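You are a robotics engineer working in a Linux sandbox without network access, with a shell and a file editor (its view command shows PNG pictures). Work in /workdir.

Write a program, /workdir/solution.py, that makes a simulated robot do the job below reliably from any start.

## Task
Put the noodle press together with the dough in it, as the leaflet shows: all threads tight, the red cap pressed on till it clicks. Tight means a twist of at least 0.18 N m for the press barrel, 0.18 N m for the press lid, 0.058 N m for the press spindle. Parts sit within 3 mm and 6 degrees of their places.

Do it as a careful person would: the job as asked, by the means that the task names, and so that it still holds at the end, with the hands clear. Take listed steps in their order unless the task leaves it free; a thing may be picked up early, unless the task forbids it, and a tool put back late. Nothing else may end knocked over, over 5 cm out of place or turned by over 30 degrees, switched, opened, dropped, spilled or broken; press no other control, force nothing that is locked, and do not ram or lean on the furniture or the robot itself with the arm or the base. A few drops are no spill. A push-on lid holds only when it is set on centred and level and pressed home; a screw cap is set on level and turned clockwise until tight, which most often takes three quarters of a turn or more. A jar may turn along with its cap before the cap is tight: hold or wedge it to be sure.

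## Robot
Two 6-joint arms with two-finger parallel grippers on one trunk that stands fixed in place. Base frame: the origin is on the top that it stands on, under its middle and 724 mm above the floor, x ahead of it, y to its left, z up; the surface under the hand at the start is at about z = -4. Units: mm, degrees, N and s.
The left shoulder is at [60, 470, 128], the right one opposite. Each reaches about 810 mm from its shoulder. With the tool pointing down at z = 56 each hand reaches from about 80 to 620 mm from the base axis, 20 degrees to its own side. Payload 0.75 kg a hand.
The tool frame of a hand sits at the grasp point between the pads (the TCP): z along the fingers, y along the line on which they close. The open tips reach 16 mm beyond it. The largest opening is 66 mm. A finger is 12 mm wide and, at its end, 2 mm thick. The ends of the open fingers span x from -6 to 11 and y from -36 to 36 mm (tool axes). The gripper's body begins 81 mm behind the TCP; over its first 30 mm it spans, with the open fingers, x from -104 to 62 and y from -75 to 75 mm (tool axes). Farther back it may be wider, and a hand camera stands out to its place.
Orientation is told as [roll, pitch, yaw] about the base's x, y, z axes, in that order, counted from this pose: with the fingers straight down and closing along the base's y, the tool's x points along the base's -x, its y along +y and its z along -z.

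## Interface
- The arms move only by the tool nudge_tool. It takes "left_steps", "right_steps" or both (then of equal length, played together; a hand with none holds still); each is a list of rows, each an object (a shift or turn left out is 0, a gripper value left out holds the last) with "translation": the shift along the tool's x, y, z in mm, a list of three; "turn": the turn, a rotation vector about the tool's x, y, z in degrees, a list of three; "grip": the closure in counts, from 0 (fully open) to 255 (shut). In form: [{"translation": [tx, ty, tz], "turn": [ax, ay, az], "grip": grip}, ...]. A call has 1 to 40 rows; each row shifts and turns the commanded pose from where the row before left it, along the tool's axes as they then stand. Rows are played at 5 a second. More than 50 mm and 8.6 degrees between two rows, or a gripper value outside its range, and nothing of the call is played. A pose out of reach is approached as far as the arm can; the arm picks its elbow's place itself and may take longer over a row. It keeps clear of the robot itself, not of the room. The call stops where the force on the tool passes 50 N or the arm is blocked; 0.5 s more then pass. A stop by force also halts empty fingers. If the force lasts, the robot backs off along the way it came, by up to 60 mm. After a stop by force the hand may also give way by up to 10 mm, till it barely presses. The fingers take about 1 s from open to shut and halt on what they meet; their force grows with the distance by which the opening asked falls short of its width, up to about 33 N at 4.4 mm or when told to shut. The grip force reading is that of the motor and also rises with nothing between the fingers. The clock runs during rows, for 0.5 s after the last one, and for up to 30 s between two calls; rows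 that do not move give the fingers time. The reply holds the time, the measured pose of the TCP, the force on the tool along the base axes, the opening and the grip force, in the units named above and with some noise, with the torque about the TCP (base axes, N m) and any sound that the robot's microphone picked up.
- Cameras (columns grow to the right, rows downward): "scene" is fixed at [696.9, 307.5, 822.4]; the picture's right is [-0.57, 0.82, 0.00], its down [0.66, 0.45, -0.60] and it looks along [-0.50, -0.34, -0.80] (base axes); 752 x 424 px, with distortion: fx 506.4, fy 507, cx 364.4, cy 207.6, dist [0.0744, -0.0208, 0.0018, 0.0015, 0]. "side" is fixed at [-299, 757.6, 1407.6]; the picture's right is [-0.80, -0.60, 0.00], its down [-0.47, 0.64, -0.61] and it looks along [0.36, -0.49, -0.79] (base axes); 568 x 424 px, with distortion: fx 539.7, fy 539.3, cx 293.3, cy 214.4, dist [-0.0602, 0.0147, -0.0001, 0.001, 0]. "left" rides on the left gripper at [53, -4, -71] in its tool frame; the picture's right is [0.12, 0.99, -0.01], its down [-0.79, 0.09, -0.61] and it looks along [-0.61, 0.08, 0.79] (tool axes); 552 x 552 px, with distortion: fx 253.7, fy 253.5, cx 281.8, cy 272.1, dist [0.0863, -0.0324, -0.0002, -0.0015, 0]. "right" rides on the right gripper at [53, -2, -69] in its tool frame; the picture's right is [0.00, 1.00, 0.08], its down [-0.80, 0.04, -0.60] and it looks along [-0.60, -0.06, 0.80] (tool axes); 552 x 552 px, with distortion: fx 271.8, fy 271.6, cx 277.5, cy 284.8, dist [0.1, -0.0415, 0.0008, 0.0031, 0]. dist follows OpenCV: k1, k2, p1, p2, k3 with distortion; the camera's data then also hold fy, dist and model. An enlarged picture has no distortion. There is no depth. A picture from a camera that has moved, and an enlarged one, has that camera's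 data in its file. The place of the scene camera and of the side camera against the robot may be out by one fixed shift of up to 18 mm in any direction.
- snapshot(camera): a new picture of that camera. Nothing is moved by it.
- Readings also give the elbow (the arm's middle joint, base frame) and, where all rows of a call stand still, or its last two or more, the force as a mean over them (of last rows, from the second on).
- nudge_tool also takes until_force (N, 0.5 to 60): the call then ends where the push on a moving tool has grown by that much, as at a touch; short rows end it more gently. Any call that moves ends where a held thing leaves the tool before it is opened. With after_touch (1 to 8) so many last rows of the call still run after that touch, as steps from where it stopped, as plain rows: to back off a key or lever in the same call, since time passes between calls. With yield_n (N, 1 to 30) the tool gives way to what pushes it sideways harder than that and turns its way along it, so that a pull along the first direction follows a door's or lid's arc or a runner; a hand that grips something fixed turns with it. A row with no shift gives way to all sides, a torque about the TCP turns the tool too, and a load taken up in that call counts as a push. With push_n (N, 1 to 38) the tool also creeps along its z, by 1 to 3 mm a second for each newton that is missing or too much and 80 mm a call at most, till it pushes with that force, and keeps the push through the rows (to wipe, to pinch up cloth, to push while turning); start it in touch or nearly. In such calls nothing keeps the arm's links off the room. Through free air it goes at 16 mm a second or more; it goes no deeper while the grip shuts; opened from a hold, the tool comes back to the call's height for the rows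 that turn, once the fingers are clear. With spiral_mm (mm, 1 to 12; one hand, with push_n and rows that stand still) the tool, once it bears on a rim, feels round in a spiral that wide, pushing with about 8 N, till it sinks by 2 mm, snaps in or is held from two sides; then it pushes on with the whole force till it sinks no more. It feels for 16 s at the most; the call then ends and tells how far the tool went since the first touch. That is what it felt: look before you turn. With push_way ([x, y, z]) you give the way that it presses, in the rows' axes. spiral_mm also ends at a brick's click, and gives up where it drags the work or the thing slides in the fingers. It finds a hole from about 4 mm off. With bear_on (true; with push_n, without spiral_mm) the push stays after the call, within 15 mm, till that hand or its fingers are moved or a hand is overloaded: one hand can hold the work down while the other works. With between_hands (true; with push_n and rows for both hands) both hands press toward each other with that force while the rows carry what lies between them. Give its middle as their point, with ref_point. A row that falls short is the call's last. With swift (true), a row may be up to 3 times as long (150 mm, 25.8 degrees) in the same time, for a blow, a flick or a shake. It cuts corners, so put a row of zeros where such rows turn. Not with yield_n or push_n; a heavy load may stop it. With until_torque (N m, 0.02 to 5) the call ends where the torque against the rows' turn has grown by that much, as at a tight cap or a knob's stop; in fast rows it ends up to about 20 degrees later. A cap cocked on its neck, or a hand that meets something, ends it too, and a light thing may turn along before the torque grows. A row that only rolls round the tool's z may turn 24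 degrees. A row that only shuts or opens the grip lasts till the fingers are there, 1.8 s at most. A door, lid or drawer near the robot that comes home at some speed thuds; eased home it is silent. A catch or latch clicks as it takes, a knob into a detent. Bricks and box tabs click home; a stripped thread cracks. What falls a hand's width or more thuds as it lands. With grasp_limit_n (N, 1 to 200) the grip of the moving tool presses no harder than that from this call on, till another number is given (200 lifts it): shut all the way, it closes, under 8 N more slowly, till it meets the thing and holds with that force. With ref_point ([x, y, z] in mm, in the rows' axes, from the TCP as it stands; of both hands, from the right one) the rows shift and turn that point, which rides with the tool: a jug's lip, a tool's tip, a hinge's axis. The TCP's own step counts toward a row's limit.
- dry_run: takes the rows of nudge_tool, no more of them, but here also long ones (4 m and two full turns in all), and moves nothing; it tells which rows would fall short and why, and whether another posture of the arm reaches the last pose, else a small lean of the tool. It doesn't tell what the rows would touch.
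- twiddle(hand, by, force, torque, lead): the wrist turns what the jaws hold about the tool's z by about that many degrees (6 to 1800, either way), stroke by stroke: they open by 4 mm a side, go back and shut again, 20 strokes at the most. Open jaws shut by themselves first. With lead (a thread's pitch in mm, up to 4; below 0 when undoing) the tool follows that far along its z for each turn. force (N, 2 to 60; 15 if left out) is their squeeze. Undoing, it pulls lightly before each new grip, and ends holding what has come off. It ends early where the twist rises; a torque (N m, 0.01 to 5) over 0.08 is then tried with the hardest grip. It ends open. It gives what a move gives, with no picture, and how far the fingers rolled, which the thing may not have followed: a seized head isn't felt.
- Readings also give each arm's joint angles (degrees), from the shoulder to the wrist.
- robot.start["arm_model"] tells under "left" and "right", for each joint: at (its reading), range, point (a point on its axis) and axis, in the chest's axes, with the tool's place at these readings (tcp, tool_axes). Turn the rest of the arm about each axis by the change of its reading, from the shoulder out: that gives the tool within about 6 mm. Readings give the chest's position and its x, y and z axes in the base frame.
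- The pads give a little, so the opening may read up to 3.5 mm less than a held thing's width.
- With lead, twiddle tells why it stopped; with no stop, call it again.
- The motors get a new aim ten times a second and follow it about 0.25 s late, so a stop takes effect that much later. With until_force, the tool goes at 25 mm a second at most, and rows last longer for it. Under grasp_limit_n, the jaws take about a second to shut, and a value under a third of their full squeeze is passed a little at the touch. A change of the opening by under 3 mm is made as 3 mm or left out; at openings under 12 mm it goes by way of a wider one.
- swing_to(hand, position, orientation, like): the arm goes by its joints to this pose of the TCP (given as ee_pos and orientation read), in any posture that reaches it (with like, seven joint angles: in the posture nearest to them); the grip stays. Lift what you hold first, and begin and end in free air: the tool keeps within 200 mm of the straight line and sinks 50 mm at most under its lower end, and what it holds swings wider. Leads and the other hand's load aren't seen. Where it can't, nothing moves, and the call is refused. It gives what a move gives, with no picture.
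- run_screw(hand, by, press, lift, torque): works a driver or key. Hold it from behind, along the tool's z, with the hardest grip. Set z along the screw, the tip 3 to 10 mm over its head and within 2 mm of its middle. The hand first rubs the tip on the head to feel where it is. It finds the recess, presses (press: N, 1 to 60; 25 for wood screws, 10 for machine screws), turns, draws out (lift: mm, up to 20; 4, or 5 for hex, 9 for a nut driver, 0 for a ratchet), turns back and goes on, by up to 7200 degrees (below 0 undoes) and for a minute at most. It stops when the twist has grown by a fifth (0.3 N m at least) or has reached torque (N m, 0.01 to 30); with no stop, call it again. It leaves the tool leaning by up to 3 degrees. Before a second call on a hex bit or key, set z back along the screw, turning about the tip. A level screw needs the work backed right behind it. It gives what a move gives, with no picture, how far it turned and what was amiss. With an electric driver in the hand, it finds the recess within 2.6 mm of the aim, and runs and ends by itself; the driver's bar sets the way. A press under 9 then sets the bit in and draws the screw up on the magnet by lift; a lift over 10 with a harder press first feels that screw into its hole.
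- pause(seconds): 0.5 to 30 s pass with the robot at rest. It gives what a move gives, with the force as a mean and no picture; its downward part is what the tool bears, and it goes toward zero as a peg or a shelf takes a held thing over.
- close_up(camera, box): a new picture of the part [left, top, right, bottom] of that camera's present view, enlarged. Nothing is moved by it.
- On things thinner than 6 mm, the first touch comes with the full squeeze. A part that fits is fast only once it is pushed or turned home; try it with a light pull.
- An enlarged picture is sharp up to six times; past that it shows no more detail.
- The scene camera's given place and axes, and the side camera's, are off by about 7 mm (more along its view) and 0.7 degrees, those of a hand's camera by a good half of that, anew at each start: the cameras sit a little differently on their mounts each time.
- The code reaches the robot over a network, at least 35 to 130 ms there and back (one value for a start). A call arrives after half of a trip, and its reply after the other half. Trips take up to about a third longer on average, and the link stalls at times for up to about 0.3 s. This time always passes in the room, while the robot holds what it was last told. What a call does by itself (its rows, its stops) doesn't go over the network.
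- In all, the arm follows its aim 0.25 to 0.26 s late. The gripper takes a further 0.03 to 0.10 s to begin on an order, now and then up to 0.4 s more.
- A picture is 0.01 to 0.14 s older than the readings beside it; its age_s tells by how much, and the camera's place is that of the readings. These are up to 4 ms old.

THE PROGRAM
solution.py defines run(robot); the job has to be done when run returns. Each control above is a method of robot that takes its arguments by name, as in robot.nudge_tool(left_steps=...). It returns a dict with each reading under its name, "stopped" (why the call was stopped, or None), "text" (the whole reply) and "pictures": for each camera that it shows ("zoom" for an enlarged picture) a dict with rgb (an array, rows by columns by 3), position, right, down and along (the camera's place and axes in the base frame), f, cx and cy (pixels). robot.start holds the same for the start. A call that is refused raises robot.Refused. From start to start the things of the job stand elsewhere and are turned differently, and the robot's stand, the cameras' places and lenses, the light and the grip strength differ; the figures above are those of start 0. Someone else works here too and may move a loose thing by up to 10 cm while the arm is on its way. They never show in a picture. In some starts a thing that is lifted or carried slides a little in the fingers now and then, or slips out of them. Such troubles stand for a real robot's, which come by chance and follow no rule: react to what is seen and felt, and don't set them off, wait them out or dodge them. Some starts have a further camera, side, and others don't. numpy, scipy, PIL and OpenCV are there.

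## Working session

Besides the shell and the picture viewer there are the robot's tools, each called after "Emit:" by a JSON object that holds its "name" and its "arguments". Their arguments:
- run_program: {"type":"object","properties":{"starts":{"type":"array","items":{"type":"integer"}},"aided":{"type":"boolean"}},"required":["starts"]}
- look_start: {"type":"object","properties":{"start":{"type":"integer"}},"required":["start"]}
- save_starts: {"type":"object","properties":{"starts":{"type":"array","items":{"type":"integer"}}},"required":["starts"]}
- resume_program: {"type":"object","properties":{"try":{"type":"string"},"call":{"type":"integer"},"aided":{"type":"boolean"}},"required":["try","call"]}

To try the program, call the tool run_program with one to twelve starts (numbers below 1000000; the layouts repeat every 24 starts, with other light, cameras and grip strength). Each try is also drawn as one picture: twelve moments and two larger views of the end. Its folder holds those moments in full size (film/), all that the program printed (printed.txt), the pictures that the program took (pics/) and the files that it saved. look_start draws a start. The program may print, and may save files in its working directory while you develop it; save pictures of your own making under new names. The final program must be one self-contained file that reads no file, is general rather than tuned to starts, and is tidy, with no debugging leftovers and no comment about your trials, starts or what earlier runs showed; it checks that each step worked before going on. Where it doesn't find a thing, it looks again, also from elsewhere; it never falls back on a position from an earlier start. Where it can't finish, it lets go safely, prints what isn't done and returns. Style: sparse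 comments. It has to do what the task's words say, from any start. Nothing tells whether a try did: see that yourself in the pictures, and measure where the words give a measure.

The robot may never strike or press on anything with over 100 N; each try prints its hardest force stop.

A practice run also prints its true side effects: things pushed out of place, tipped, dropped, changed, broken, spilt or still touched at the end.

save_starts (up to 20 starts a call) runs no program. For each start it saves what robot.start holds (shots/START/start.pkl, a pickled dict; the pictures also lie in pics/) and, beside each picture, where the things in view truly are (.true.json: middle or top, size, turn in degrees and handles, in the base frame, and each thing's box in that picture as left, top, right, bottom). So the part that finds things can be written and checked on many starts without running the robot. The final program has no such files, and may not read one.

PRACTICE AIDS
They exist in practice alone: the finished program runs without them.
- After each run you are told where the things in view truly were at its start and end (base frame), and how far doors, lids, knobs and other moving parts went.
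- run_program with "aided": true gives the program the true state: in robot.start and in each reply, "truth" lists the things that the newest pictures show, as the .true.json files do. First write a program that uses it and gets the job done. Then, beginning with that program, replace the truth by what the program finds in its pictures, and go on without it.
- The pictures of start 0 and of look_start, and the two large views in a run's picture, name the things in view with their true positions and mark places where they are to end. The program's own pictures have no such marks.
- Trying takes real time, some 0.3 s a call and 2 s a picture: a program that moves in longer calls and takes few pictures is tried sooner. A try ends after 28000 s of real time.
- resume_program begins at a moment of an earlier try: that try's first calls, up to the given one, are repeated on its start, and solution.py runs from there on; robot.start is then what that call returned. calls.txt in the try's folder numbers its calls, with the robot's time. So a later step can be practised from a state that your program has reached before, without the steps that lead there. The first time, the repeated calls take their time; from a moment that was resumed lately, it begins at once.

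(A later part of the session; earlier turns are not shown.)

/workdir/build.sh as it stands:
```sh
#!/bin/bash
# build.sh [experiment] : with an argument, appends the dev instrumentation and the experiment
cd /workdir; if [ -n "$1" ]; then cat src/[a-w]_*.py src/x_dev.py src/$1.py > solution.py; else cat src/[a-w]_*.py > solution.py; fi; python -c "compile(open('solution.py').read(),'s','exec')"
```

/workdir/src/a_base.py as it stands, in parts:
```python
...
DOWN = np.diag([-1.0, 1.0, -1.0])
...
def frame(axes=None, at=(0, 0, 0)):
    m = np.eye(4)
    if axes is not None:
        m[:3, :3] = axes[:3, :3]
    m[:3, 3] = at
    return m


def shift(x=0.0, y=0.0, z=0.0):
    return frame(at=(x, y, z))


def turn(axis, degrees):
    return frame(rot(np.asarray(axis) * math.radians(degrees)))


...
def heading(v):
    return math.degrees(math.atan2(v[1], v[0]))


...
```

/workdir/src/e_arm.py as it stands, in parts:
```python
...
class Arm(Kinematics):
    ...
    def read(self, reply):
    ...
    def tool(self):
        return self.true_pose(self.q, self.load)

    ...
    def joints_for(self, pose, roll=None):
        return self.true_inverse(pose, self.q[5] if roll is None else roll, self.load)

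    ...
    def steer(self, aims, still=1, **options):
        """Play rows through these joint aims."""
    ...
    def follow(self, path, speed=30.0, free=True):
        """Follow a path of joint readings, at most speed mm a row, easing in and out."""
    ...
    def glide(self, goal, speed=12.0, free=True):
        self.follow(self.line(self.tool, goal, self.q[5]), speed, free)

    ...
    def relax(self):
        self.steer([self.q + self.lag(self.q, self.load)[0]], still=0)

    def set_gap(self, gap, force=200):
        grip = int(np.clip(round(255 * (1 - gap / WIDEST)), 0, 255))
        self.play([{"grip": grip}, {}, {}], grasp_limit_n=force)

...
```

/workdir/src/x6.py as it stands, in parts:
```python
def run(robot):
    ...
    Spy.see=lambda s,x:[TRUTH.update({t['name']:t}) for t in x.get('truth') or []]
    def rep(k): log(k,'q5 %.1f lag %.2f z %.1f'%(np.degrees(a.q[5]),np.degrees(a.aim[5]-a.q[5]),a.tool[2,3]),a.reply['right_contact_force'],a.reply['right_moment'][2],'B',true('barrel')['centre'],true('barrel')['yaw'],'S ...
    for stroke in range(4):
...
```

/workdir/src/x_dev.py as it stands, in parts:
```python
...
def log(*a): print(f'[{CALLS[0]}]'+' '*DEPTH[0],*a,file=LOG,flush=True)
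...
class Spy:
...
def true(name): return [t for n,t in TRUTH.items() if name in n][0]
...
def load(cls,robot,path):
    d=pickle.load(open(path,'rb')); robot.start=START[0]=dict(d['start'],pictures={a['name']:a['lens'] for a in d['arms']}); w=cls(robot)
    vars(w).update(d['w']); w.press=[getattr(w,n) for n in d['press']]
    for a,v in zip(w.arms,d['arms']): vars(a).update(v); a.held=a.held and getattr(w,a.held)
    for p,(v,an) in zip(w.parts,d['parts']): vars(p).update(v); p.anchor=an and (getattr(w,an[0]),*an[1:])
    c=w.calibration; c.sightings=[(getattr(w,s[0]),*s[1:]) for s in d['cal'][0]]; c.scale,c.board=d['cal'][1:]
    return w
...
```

```bash
cd /workdir && grep '##\|!!' runs/013_start9/log.txt; sed -n '/SAVED barrelon/,$p' runs/013_start9/log.txt | sed 's/\.0,/,/g; s/\.0\]/]/g; s/, /,/g' | cut -c1-130
```

```text
[140] SAVED barrelon call 140 real 116
[141] 1 q5 -106.4 lag 0.78 z 160.3 [-0.7,-0.6,3.7] 0.16 B [327,-109,122] -172.0 S [327,-109] -40.0
[142] 2 q5 -90.9 lag 0.30 z 160.3 [-3.2,-3.1,2.7] 0.13 B [327,-109,122] 172.0 S [327,-109] -40.0
[143] 3 q5 -76.3 lag 0.67 z 160.2 [-4.9,-4.8,3.1] 0.12 B [327,-110,122] 157.0 S [327,-109] -40.0
[144] 4 q5 -61.4 lag 0.73 z 160.2 [-2.8,-4.4,4] 0.11 B [327,-110,122] 143.0 S [327,-109] -40.0
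[145] 5 q5 -46.1 lag 0.34 z 160.3 [-3.9,-4.1,4.1] 0.1 B [327,-110,122] 127.0 S [327,-109] -40.0
[146] 6 q5 -31.5 lag 0.71 z 160.1 [-3.5,-4.1,2.9] 0.12 B [327,-110,122] 112.0 S [327,-109] -40.0
[147] 7 q5 -16.4 lag 0.52 z 159.8 [-3.5,-4.4,1.2] 0.18 B [327,-109,122] 97.0 S [327,-109] -40.0
[148] 8 q5 -1.7 lag 0.74 z 159.7 [2.7,2.5,6.2] 0.09 B [327,-109,122] 82.0 S [327,-109] -40.0
[149] 9 q5 13.5 lag 0.53 z 159.6 [3.3,3.3,7.8] 0.15 B [327,-109,121] 67.0 S [327,-109] -40.0
[150] 10 q5 28.3 lag 0.67 z 159.5 [1.1,2,7.6] 0.16 B [327,-109,121] 52.0 S [327,-109] -40.0
[151] 11 q5 43.3 lag 0.61 z 159.6 [4.5,4.1,10.4] 0.09 B [327,-109,121] 37.0 S [327,-109] -40.0
[152] 12 q5 58.5 lag 0.41 z 159.3 [2.1,2.5,7.6] 0.13 B [327,-109,121] 22.0 S [327,-109] -40.0
[153] 13 q5 73.3 lag 0.61 z 159.4 [2.9,3.1,9.1] 0.13 B [327,-109,121] 7.0 S [327,-109] -40.0
[154] 14 q5 88.5 lag 0.48 z 159.2 [-0.7,0.1,6.7] 0.15 B [327,-109,121] -8.0 S [327,-109] -40.0
[155] 15 q5 103.5 lag 0.53 z 159.2 [2,1.8,7.3] 0.16 B [327,-109,121] -23.0 S [327,-109] -40.0
[156] 16 q5 118.6 lag 0.47 z 159.1 [1.6,2.8,8.9] 0.18 B [327,-109,121] -38.0 S [327,-109] -40.0
[157] 17 q5 133.9 lag 0.29 z 158.9 [2.2,3.2,8.9] 0.15 B [327,-109,121] -53.0 S [327,-109] -40.0
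[158] 18 q5 148.5 lag 0.77 z 158.8 [1.4,3,8.4] 0.16 B [328,-109,121] -68.0 S [327,-109] -40.0
[159] 19 q5 164.0 lag 0.38 z 158.7 [1.8,3.1,9.3] 0.13 B [327,-109,121] -83.0 S [327,-109] -40.0
[161] gap (62) <[ 322.7 -111.1  158.7] z[0.4 0.2] h70> F[0.45,0.61,-1.17] M[-0.03,0.14,-0.01] gap 62.0 0.1N
[164] gap (0) <[ 322.2 -110.2  159. ] z[0.3 0.3] h24> F[-0.72,-0.61,-0.05] M[0.39,0.1,0.01] gap 51.0 31.5N
[164] regrip q5 -150.3 lag 0.04 z 159.0 [-1.1,-1.5,-0.3] 0.01 B [327,-110,121] -82.0 S [327,-110] -40.0
[165] 1 q5 -135.7 lag 0.59 z 158.9 [0.3,0.4,5.2] 0.13 B [328,-110,121] -97.0 S [328,-110] -40.0
[166] 2 q5 -120.5 lag 0.52 z 158.7 [-3.1,-5,4.3] 0.14 B [328,-110,120] -112.0 S [328,-110] -40.0
[167] 3 q5 -105.7 lag 0.83 z 158.6 [-3.2,-4.7,3.6] 0.09 B [327,-110,120] -127.0 S [328,-110] -40.0
[168] 4 q5 -90.5 lag 0.69 z 158.7 [-5.5,-7.5,4.2] 0.12 B [328,-110,120] -142.0 S [328,-110] -40.0
[169] 5 q5 -75.5 lag 0.70 z 158.7 [-5.4,-8.8,2.7] 0.13 B [328,-109,120] -157.0 S [328,-109] -40.0
[170] 6 q5 -60.3 lag 0.48 z 158.6 [-7.5,-10.9,2.5] 0.15 B [328,-109,120] -172.0 S [327,-109] -41.0
[171] 7 q5 -45.6 lag 0.70 z 158.6 [-4.7,-6.2,2.7] 0.14 B [328,-109,120] 173.0 S [327,-109] -41.0
[172] 8 q5 -30.5 lag 0.53 z 158.4 [-5.3,-6.7,4.8] 0.11 B [327,-109,120] 158.0 S [327,-109] -41.0
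[173] 9 q5 -15.8 lag 0.68 z 158.3 [-7.6,-11.1,3.3] 0.18 B [327,-109,120] 144.0 S [327,-109] -41.0
[174] 10 q5 -0.7 lag 0.41 z 158.3 [-4.6,-4.4,5.6] 0.13 B [327,-108,120] 128.0 S [327,-108] -41.0
[175] 11 q5 14.1 lag 0.45 z 158.2 [-3.9,-4.6,6.2] 0.15 B [327,-108,120] 113.0 S [327,-108] -41.0
[176] 12 q5 28.5 lag 0.88 z 158.1 [-5.2,-5.3,3.7] 0.12 B [327,-108,120] 99.0 S [327,-108] -41.0
[177] 13 q5 43.5 lag 0.74 z 158.1 [-1.3,0.2,8.1] 0.17 B [327,-108,120] 84.0 S [327,-108] -42.0
[178] 14 q5 58.6 lag 0.53 z 158.1 [-2.6,-1.8,6.2] 0.13 B [327,-108,120] 69.0 S [327,-108] -42.0
[179] 15 q5 73.4 lag 0.63 z 157.9 [-0.1,1.8,8.7] 0.1 B [327,-108,119] 54.0 S [327,-108] -42.0
[180] 16 q5 88.4 lag 0.61 z 157.6 [1.6,3.5,9.2] 0.11 B [327,-108,119] 39.0 S [327,-108] -42.0
[181] 17 q5 103.7 lag 0.30 z 157.5 [3.8,6.6,9.6] 0.14 B [328,-108,119] 23.0 S [328,-107] -42.0
[182] 18 q5 118.5 lag 0.57 z 157.4 [3,6.2,10.3] 0.14 B [328,-107,119] 9.0 S [328,-107] -42.0
[183] 19 q5 133.6 lag 0.53 z 157.4 [0,2.5,6] 0.14 B [328,-107,119] -6.0 S [328,-107] -42.0
[184] 20 q5 148.8 lag 0.48 z 157.3 [2.7,6.9,8] 0.13 B [328,-108,119] -21.0 S [328,-108] -42.0
[185] 21 q5 164.0 lag 0.45 z 157.1 [0.8,3.8,6] 0.1 B [328,-108,119] -36.0 S [328,-107] -42.0
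[187] gap (62) <[ 323.9 -108.   157.3] z[0.6 1.3] h70> F[3.51,5.51,1.28] M[-0.05,0.09,-0.06] gap 61.8 0.0N
[190] gap (0) <[ 324.  -108.   157.2] z[0.5 1.3] h24> F[0.05,0.13,-0.04] M[0.31,-0.05,0.07] gap 50.4 32.4N
[190] regrip q5 -150.4 lag 0.12 z 157.2 [-2.3,-2.6,0] 0.07 B [328,-108,119] -36.0 S [328,-108] -42.0
[191] 1 q5 -135.5 lag 0.49 z 157.1 [2.1,3.1,8.8] 0.16 B [328,-107,119] -51.0 S [328,-107] -42.0
[192] 2 q5 -120.2 lag 0.56 z 157.0 [-0.5,-2.1,4.8] 0.11 B [328,-107,119] -66.0 S [328,-107] -42.0
[193] 3 q5 -105.2 lag 0.84 z 156.9 [-3.4,-5.3,4.7] 0.13 B [328,-107,119] -81.0 S [328,-107] -42.0
[194] 4 q5 -90.1 lag 0.97 z 156.7 [-5.9,-10.1,3.2] 0.11 B [328,-107,119] -96.0 S [328,-107] -42.0
[195] 5 q5 -74.9 lag 0.91 z 156.7 [-7.8,-12,4.3] 0.15 B [328,-107,119] -111.0 S [328,-107] -42.0
[196] 6 q5 -59.6 lag 0.67 z 156.7 [-7.4,-12.4,1.6] 0.1 B [328,-105,119] -126.0 S [328,-105] -43.0
[197] 7 q5 -44.8 lag 0.87 z 156.4 [-7.9,-11.8,3.1] 0.12 B [328,-104,118] -141.0 S [328,-104] -44.0
[198] 8 q5 -29.7 lag 0.63 z 156.4 [-6.7,-9.1,4] 0.13 B [328,-103,118] -156.0 S [328,-103] -44.0
[199] 9 q5 -14.9 lag 0.65 z 156.4 [-5.8,-8.7,4.2] 0.14 B [328,-102,118] -170.0 S [328,-102] -44.0
[200] 10 q5 -0.2 lag 0.69 z 156.3 [-9.5,-12,2.5] 0.11 B [329,-102,118] 175.0 S [329,-102] -44.0
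[201] 11 q5 14.2 lag 1.01 z 156.3 [-10,-12.3,2.9] 0.11 B [329,-102,118] 160.0 S [329,-102] -44.0
[202] 12 q5 29.4 lag 0.52 z 156.3 [-7.5,-9.5,3.7] 0.15 B [329,-101,118] 145.0 S [329,-102] -44.0
[203] 13 q5 43.8 lag 0.80 z 156.1 [-7.3,-8,3.1] 0.19 B [329,-102,118] 130.0 S [329,-102] -44.0
[204] 14 q5 58.5 lag 0.79 z 156.2 [-4.4,-3.1,4.5] 0.11 B [330,-102,118] 115.0 S [330,-102] -44.0
[205] 15 q5 73.2 lag 0.83 z 156.1 [-0.8,3.5,8.9] 0.17 B [330,-102,118] 100.0 S [330,-102] -44.0
[206] 16 q5 88.0 lag 0.83 z 155.9 [-0.1,4.5,9.2] 0.12 B [330,-102,118] 86.0 S [330,-102] -43.0
[207] 17 q5 103.0 lag 0.69 z 155.7 [2.3,6.8,10.4] 0.15 B [331,-102,118] 70.0 S [331,-102] -43.0
[208] 18 q5 117.7 lag 0.92 z 155.4 [1.1,4.6,5.4] 0.12 B [331,-102,118] 56.0 S [331,-102] -43.0
[209] 19 q5 133.0 lag 0.65 z 155.3 [4.8,9.1,9.5] 0.16 B [330,-102,118] 41.0 S [331,-102] -43.0
[210] 20 q5 147.7 lag 1.06 z 155.3 [6.7,11.7,7.5] 0.11 B [331,-102,117] 26.0 S [331,-102] -43.0
[211] 21 q5 163.3 lag 0.66 z 155.0 [7,12.2,7.3] 0.1 B [330,-103,117] 11.0 S [330,-103] -43.0
[213] gap (62) <[ 326.8 -102.1  155. ] z[0.1 2.5] h70> F[4.39,6.28,1.35] M[-0.05,0.13,-0.03] gap 62.4 0.0N
[216] gap (0) <[ 328.  -102.9  155.1] z[0.3 2.5] h24> F[0.29,0.95,0.04] M[-0.04,-0.28,-0.07] gap 50.4 31.8N
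[216] regrip q5 -150.4 lag 0.16 z 155.1 [-1.6,-1.8,0] -0.07 B [330,-103,117] 12.0 S [330,-103] -42.0
[217] 1 q5 -135.5 lag 0.65 z 154.9 [-2.6,-3.3,5.1] 0.11 B [330,-103,117] -3.0 S [330,-103] -42.0
[218] 2 q5 -120.1 lag 0.83 z 154.8 [-2,-5,3.6] 0.12 B [330,-103,117] -18.0 S [330,-103] -42.0
[219] 3 q5 -104.4 lag 0.68 z 154.7 [-5.2,-9.8,2.3] 0.15 B [330,-103,117] -33.0 S [330,-103] -43.0
[220] 4 q5 -89.0 lag 0.75 z 154.6 [-5.3,-9.7,4] 0.17 B [330,-103,117] -48.0 S [330,-103] -43.0
[221] 5 q5 -73.6 lag 0.77 z 154.2 [-8,-13.6,3.4] 0.2 B [330,-102,117] -63.0 S [330,-102] -43.0
[222] 6 q5 -58.5 lag 0.87 z 154.3 [-7.2,-12.6,4.3] 0.18 B [331,-100,117] -78.0 S [331,-100] -43.0
[223] 7 q5 -43.4 lag 0.87 z 154.0 [-6.7,-13.8,4.1] 0.15 B [332,-99,117] -93.0 S [332,-99] -43.0
[224] 8 q5 -28.6 lag 1.04 z 154.2 [-8.9,-12.7,3.9] 0.14 B [333,-97,117] -108.0 S [333,-97] -42.0
[225] 9 q5 -13.5 lag 0.71 z 154.1 [-7.8,-12.8,3.4] 0.16 B [334,-96,117] -123.0 S [334,-96] -42.0
[226] 10 q5 1.3 lag 0.60 z 154.2 [-6.3,-10.8,3.7] 0.1 B [334,-95,117] -138.0 S [334,-95] -42.0
[227] 11 q5 16.0 lag 0.57 z 154.0 [-6.4,-8.8,3.3] 0.13 B [335,-94,117] -153.0 S [335,-95] -42.0
[228] 12 q5 30.4 lag 0.74 z 154.0 [-6.4,-8.1,4] 0.16 B [335,-94,117] -167.0 S [335,-95] -42.0
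[229] 13 q5 44.7 lag 0.95 z 154.1 [-7.1,-9,3.7] 0.16 B [335,-94,117] 178.0 S [335,-95] -42.0
[230] 14 q5 59.6 lag 0.59 z 154.1 [-4.6,-4.9,3.4] 0.13 B [335,-94,116] 163.0 S [335,-95] -42.0
[231] 15 q5 74.1 lag 0.63 z 153.9 [-3.7,-1.7,4] 0.13 B [337,-95,116] 148.0 S [337,-96] -40.0
[232] 16 q5 88.4 lag 0.92 z 153.7 [1.6,4.4,9.6] 0.14 B [338,-96,116] 133.0 S [338,-96] -39.0
[233] 17 q5 103.4 lag 0.58 z 153.4 [3.2,9.1,8.5] 0.1 B [338,-96,116] 118.0 S [338,-96] -39.0
[234] 18 q5 118.0 lag 0.74 z 153.3 [5.8,10.5,8.6] 0.14 B [338,-96,116] 103.0 S [338,-96] -39.0
[235] 19 q5 132.7 lag 0.89 z 153.2 [5.9,11.3,6] 0.17 B [337,-96,116] 88.0 S [337,-96] -39.0
[236] 20 q5 147.7 lag 0.85 z 152.9 [1.1,4.3,3.1] 0.11 B [336,-97,116] 73.0 S [336,-97] -38.0
[237] 21 q5 162.9 lag 0.81 z 153.0 [4.4,10.8,7.7] 0.14 B [335,-99,116] 58.0 S [334,-99] -36.0
[239] gap (62) <[331.4 -98.  153. ] z[-0.9  2.9] h70> F[0.34,0.98,-1.36] M[-0.03,0.06,-0.05] gap 62.3 0.1N
[242] gap (0) <[332.6 -98.9 153.3] z[-0.7  2.7] h23> F[3.12,4.23,1.37] M[-0.42,-0.06,-0.07] gap 50.4 31.7N
[242] regrip q5 -150.5 lag 0.25 z 153.3 [5.2,5.3,1.6] -0.07 B [334,-99,116] 59.0 S [334,-99] -35.0
```

```bash
cd /workdir
cat > src/x7.py <<'E'
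def run(robot):
    w=load(Handler,Spy(robot),'/workdir/runs/013_start9/state_barrelon.pkl'); CALLS[0]=140; a=w.right; r=a.robot; p=w.barrel
    Spy.see=lambda s,x:[TRUTH.update({t['name']:t}) for t in x.get('truth') or []]
    def rep(k): log(k,'q5 %.1f lag %.2f z %.1f'%(np.degrees(a.q[5]),np.degrees(a.aim[5]-a.q[5]),a.tool[2,3]),a.reply['right_contact_force'],a.reply['right_moment'][2],'B',true('barrel')['centre'],true('barrel')['yaw'],'S',true('stand')['yaw'],a.reply['t'],round(time.time()-T0))
    a.read(r.pause(seconds=.5)); rep(0); assert a.gap>45
    z=a.tool[2,3]; c=w.stand.pose[:2,3]; a.load=0
    def pose(roll,z): return shift(*c,z)@turn(Z,heading(c-a.shoulder[:2])-roll)@frame(DOWN)
    for stroke in range(7):
        z=a.tool[2,3]; a.relax(); a.set_gap(62)
        a.steer(list(np.linspace(a.aim,np.r_[a.aim[:5],np.radians(-155)],15)[1:]),still=0)
        a.glide(pose(-155,z+6),6); a.glide(pose(-155,z),4); a.set_gap(0); a.glide(pose(-155,z-6),3,free=False); rep('regrip')
        try: a.steer(list(np.linspace(a.aim,np.r_[a.aim[:5],np.radians(150)],21)[1:]),still=0,until_torque=.1); rep('stroke')
        except Trouble: rep('stop'); break
    a.read(r.pause(seconds=.5)); rep(0)
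    z=a.tool[2,3]; a.set_gap(62); a.follow([a.joints_for(pose(-60,z+10),0)]); a.glide(pose(-60,z),4); a.set_gap(0)
    for depth in(0,6,14,22):
        a.glide(pose(np.degrees(a.q[5]),z-depth),3,free=False); rep('push')
        for k in range(8):
            a.steer([a.aim+np.radians([0,0,0,0,0,2])],still=0); rep(k)
E
./build.sh x7
```

```text
(no output)
```

Emit:
{"name": "resume_program", "arguments": {"try": "013_start9", "call": 140, "aided": true}}

```text
start 9: the program ran to its end; ended at 369 s after 82 calls; force stops 0; side effects: np barrel is still touched; picture: runs/014_start9/film.png
truly, at the start (base frame, mm): noodle press stand middle [397.0, -45.0, 46.0], turned -43.0 degrees; brass noodle die middle [202.0, 263.0, 15.0], turned -21.0 degrees; noodle dough middle [397.0, 318.0, 34.0], turned 41.0 degrees; white piston middle [202.0, 98.0, 23.0], turned 48.0 degrees; black cross handle middle [301.0, -297.0, 24.0], turned 89.0 degrees; press barrel middle [331.0, 239.0, 38.0], turned 65.0 degrees; press lid middle [435.0, -215.0, 25.0], turned -151.0 degrees; press spindle middle [445.0, -285.0, 54.0], turned 91.0 degrees; red end cap middle [220.0, -252.0, 18.0], turned -74.0 degrees; beech board middle [342.0, -54.0, 15.0], turned -86.0 degrees; noodle press leaflet middle [621.0, -53.0, 132.0], turned -88.0 degrees
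truly, at the end (base frame, mm): noodle press stand middle [327.0, -106.0, 46.0], turned -80.0 degrees; brass noodle die middle [327.0, -106.0, 82.0], turned -25.0 degrees; noodle dough middle [398.0, 318.0, 34.0], turned 41.0 degrees; white piston middle [203.0, 98.0, 23.0], turned 48.0 degrees; black cross handle middle [301.0, -297.0, 24.0], turned 89.0 degrees; press barrel middle [327.0, -106.0, 115.0], turned -69.0 degrees; press lid middle [435.0, -215.0, 25.0], turned -151.0 degrees; press spindle middle [445.0, -285.0, 54.0], turned 91.0 degrees; red end cap middle [220.0, -252.0, 18.0], turned -74.0 degrees; beech board middle [342.0, -54.0, 15.0], turned -86.0 degrees; noodle press leaflet middle [621.0, -53.0, 132.0], turned -88.0 degrees; napkin middle [643.0, 412.0, 20.0], its own corners [[605.0, 294.0, 8.0], [638.0, 375.0, -1.0], [674.0, 504.0, -1.0], [593.0, 385.0, 25.0]], 17% lying open
```

```bash
cd /workdir && grep -v "gap (\|glide" runs/014_start9/log.txt | sed 's/\.0,/,/g; s/\.0\]/]/g; s/, /,/g' | cut -c1-260
```

```text
[141] 0 q5 -120.6 lag -0.22 z 160.2 [2.9,4.1,9.8] -0.08 B [327,-109,122] -158.0 S -40.0 239.0 103
[148] regrip q5 -155.1 lag 0.49 z 160.4 [0.1,2.3,13.7] 0.09 B [327,-109,122] -159.0 S -40.0 250.7 117
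[149] stroke q5 149.3 lag 0.71 z 158.1 [-1.5,0.3,7.6] 0.16 B [328,-109,121] -104.0 S -40.0 256.1 131
[156] regrip q5 -154.9 lag 0.29 z 158.0 [1.2,1.8,13.7] 0.05 B [328,-109,121] -104.0 S -40.0 267.9 146
[157] stroke q5 149.1 lag 0.89 z 155.8 [-3.3,-4.3,4] 0.17 B [328,-109,119] -48.0 S -40.0 274.9 163
[164] regrip q5 -154.8 lag -0.10 z 154.8 [1.1,2.1,13.1] -0.13 B [328,-109,119] -48.0 S -40.0 286.0 178
[165] stroke q5 149.3 lag 0.70 z 152.6 [-2.3,-5.4,5.9] 0.12 B [328,-109,117] 7.0 S -40.0 293.8 199
[172] regrip q5 -154.7 lag 0.08 z 153.2 [3.7,2.9,13.1] 0.08 B [328,-109,117] 7.0 S -40.0 305.2 213
[173] stroke q5 149.3 lag 0.68 z 150.8 [0.8,0.9,10] 0.13 B [328,-109,116] 63.0 S -40.0 313.2 233
[180] regrip q5 -154.9 lag 0.28 z 151.0 [2.1,3.2,13.6] 0.02 B [328,-109,116] 63.0 S -40.0 324.8 250
[181] ## nudge_tool stopped in row 7 (right hand): the torque grew by the amount asked; the commanded pose is now the measured one
[181] stop q5 -71.2 lag 0.00 z 150.5 [2.5,3.4,4.6] -0.34 B [328,-109,115] -20.0 S -40.0 327.8 258
[182] 0 q5 -71.5 lag 0.30 z 150.5 [2.2,3,3.9] -0.18 B [328,-109,115] -20.0 S -40.0 328.9 261
[187] push q5 -59.7 lag 0.49 z 149.9 [7.1,8.6,5] 0.18 B [327,-109,115] -20.0 S -40.0 336.2 271
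[188] 0 q5 -57.8 lag 0.59 z 149.9 [6.5,8,4.8] 0.27 B [327,-109,115] -22.0 S -40.0 337.1 274
[189] 1 q5 -56.3 lag 1.07 z 149.9 [5.6,8.4,4.7] 0.3 B [327,-110,115] -24.0 S -41.0 337.9 276
[190] 2 q5 -54.3 lag 1.09 z 149.9 [6.9,8.9,4.9] 0.38 B [327,-110,115] -26.0 S -41.0 338.7 278
[191] 3 q5 -52.0 lag 0.81 z 149.9 [5.1,6.7,3.6] 0.35 B [327,-111,115] -28.0 S -42.0 339.7 281
[192] 4 q5 -50.0 lag 0.79 z 149.9 [4.2,5.6,2.2] 0.31 B [327,-111,115] -30.0 S -42.0 340.5 284
[193] 5 q5 -48.6 lag 1.38 z 149.8 [4.1,5.4,3.8] 0.46 B [327,-111,115] -31.0 S -43.0 341.4 286
[194] 6 q5 -46.5 lag 1.32 z 149.8 [4.5,4.9,2.4] 0.47 B [327,-111,115] -33.0 S -45.0 342.2 289
[195] 7 q5 -44.5 lag 1.29 z 149.8 [3.7,5.9,3.1] 0.47 B [327,-111,115] -35.0 S -47.0 343.0 292
[196] push q5 -44.4 lag 0.41 z 149.7 [2.7,1.9,13.7] 0.15 B [327,-111,115] -35.0 S -47.0 344.4 295
[197] 0 q5 -43.1 lag 1.12 z 149.6 [2.8,0.3,10.7] 0.57 B [327,-110,115] -36.0 S -48.0 345.2 298
[198] 1 q5 -41.4 lag 1.40 z 149.7 [2.6,1.5,11.9] 0.54 B [327,-109,115] -38.0 S -49.0 346.1 300
[199] 2 q5 -39.3 lag 1.31 z 149.3 [3.5,3,12.2] 0.61 B [327,-108,115] -39.0 S -50.0 346.9 303
[200] 3 q5 -37.6 lag 1.61 z 149.3 [1.1,-0.9,8.7] 0.6 B [326,-108,115] -40.0 S -52.0 347.7 306
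[201] 4 q5 -35.5 lag 1.51 z 149.3 [0.2,-0.2,8.4] 0.54 B [326,-108,115] -42.0 S -54.0 348.6 309
[202] 5 q5 -33.5 lag 1.51 z 149.2 [0.3,-1.4,9.8] 0.56 B [326,-108,115] -44.0 S -55.0 349.4 312
[203] 6 q5 -31.4 lag 1.41 z 149.2 [-0.6,-2.2,5.6] 0.54 B [326,-108,115] -46.0 S -57.0 350.2 314
[204] 7 q5 -29.3 lag 1.33 z 149.1 [-0.4,-2.6,8.3] 0.54 B [326,-108,115] -48.0 S -59.0 351.0 317
[205] push q5 -29.1 lag 0.33 z 148.9 [-2.5,-3,14.5] 0.3 B [326,-108,115] -48.0 S -59.0 353.2 323
[206] 0 q5 -28.0 lag 1.22 z 148.6 [0.1,-0.4,16] 0.5 B [326,-108,115] -48.0 S -59.0 354.3 325
[207] 1 q5 -25.8 lag 0.97 z 147.9 [-1.4,-0.5,14.5] 0.36 B [326,-108,115] -48.0 S -59.0 355.1 327
[208] 2 q5 -23.5 lag 0.70 z 147.5 [-0.8,-1.2,13.7] 0.4 B [326,-108,115] -48.0 S -59.0 355.9 329
[209] 3 q5 -22.0 lag 1.20 z 147.2 [2,2,16.3] 0.63 B [326,-108,115] -48.0 S -59.0 356.7 331
[210] 4 q5 -20.3 lag 1.53 z 147.1 [-2.6,-4.9,12] 0.7 B [326,-108,115] -49.0 S -61.0 357.5 333
[211] 5 q5 -18.3 lag 1.49 z 147.1 [1.1,1.5,14.3] 0.72 B [326,-108,115] -51.0 S -63.0 358.4 336
[212] 6 q5 -16.4 lag 1.59 z 147.0 [0.9,2.7,15.6] 0.71 B [326,-108,115] -53.0 S -64.0 359.2 339
[213] 7 q5 -14.4 lag 1.60 z 146.9 [1,0.5,14.5] 0.64 B [326,-108,115] -55.0 S -66.0 360.0 341
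[214] push q5 -14.3 lag 0.44 z 146.8 [-1,0.4,23.8] 0.24 B [326,-108,115] -55.0 S -66.0 362.6 349
[215] 0 q5 -13.8 lag 1.91 z 146.8 [-3,-5.5,19.3] 0.81 B [326,-108,115] -55.0 S -67.0 363.6 351
[216] 1 q5 -11.7 lag 1.84 z 146.7 [-3,-4.5,18.7] 0.82 B [326,-108,115] -57.0 S -69.0 364.4 354
[217] 2 q5 -9.6 lag 1.74 z 146.6 [-0.6,-2,18.8] 0.84 B [326,-107,115] -59.0 S -71.0 365.2 356
[218] 3 q5 -7.5 lag 1.63 z 146.5 [-0.7,-1.7,20.1] 0.83 B [326,-107,115] -61.0 S -73.0 366.0 359
[219] 4 q5 -5.4 lag 1.56 z 146.4 [-0.3,-0.9,19.9] 0.82 B [326,-106,115] -63.0 S -74.0 366.8 361
[220] 5 q5 -3.4 lag 1.56 z 146.3 [0.8,2.2,20.7] 0.8 B [327,-106,115] -65.0 S -76.0 367.6 364
[221] 6 q5 -1.5 lag 1.66 z 146.2 [-2.6,-4.3,17.4] 0.81 B [327,-106,115] -67.0 S -78.0 368.5 367
[222] 7 q5 0.5 lag 1.65 z 146.1 [0.8,2.3,21.9] 0.76 B [327,-106,115] -69.0 S -80.0 369.3 369
```

```bash
cd /workdir && ls src tools runs && wc -l src/*.py && cat build.sh
```

```text
runs:
003_start0
004_start11
004_start2
004_start4
005_start2
005_start29
006_start0
006_start14
006_start9
007_start0
007_start14
007_start9
008_start14
009_start1
009_start5
010_start9
011_start9
012_start9
013_start9
014_start9

src:
a_base.py
b_shapes.py
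c_parts.py
d_fit.py
e_arm.py
f_calib.py
g_world.py
h_sight.py
i_hands.py
x0.py
x1.py
x2.py
x3.py
x4.py
x5.py
x6.py
x7.py
x_dev.py

tools:
dev0.py
dev1.py
kin0.py
m1.py
m10.py
m2.py
m3.py
m4.py
m5.py
m6.py
m7.py
m8.py
m9.py
mont.py
plot.py
t1.py
t2.py
t3.py
truth.py
   76 src/a_base.py
  147 src/b_shapes.py
   24 src/c_parts.py
  172 src/d_fit.py
  224 src/e_arm.py
   92 src/f_calib.py
  153 src/g_world.py
   73 src/h_sight.py
   91 src/i_hands.py
   44 src/x0.py
   44 src/x1.py
   21 src/x2.py
   57 src/x3.py
   24 src/x4.py
   17 src/x5.py
   28 src/x6.py
   19 src/x7.py
   99 src/x_dev.py
 1405 total
#!/bin/bash
# build.sh [experiment] : with an argument, appends the dev instrumentation and the experiment
cd /workdir; if [ -n "$1" ]; then cat src/[a-w]_*.py src/x_dev.py src/$1.py > solution.py; else cat src/[a-w]_*.py > solution.py; fi; python -c "compile(open('solution.py').read(),'s','exec')"
```

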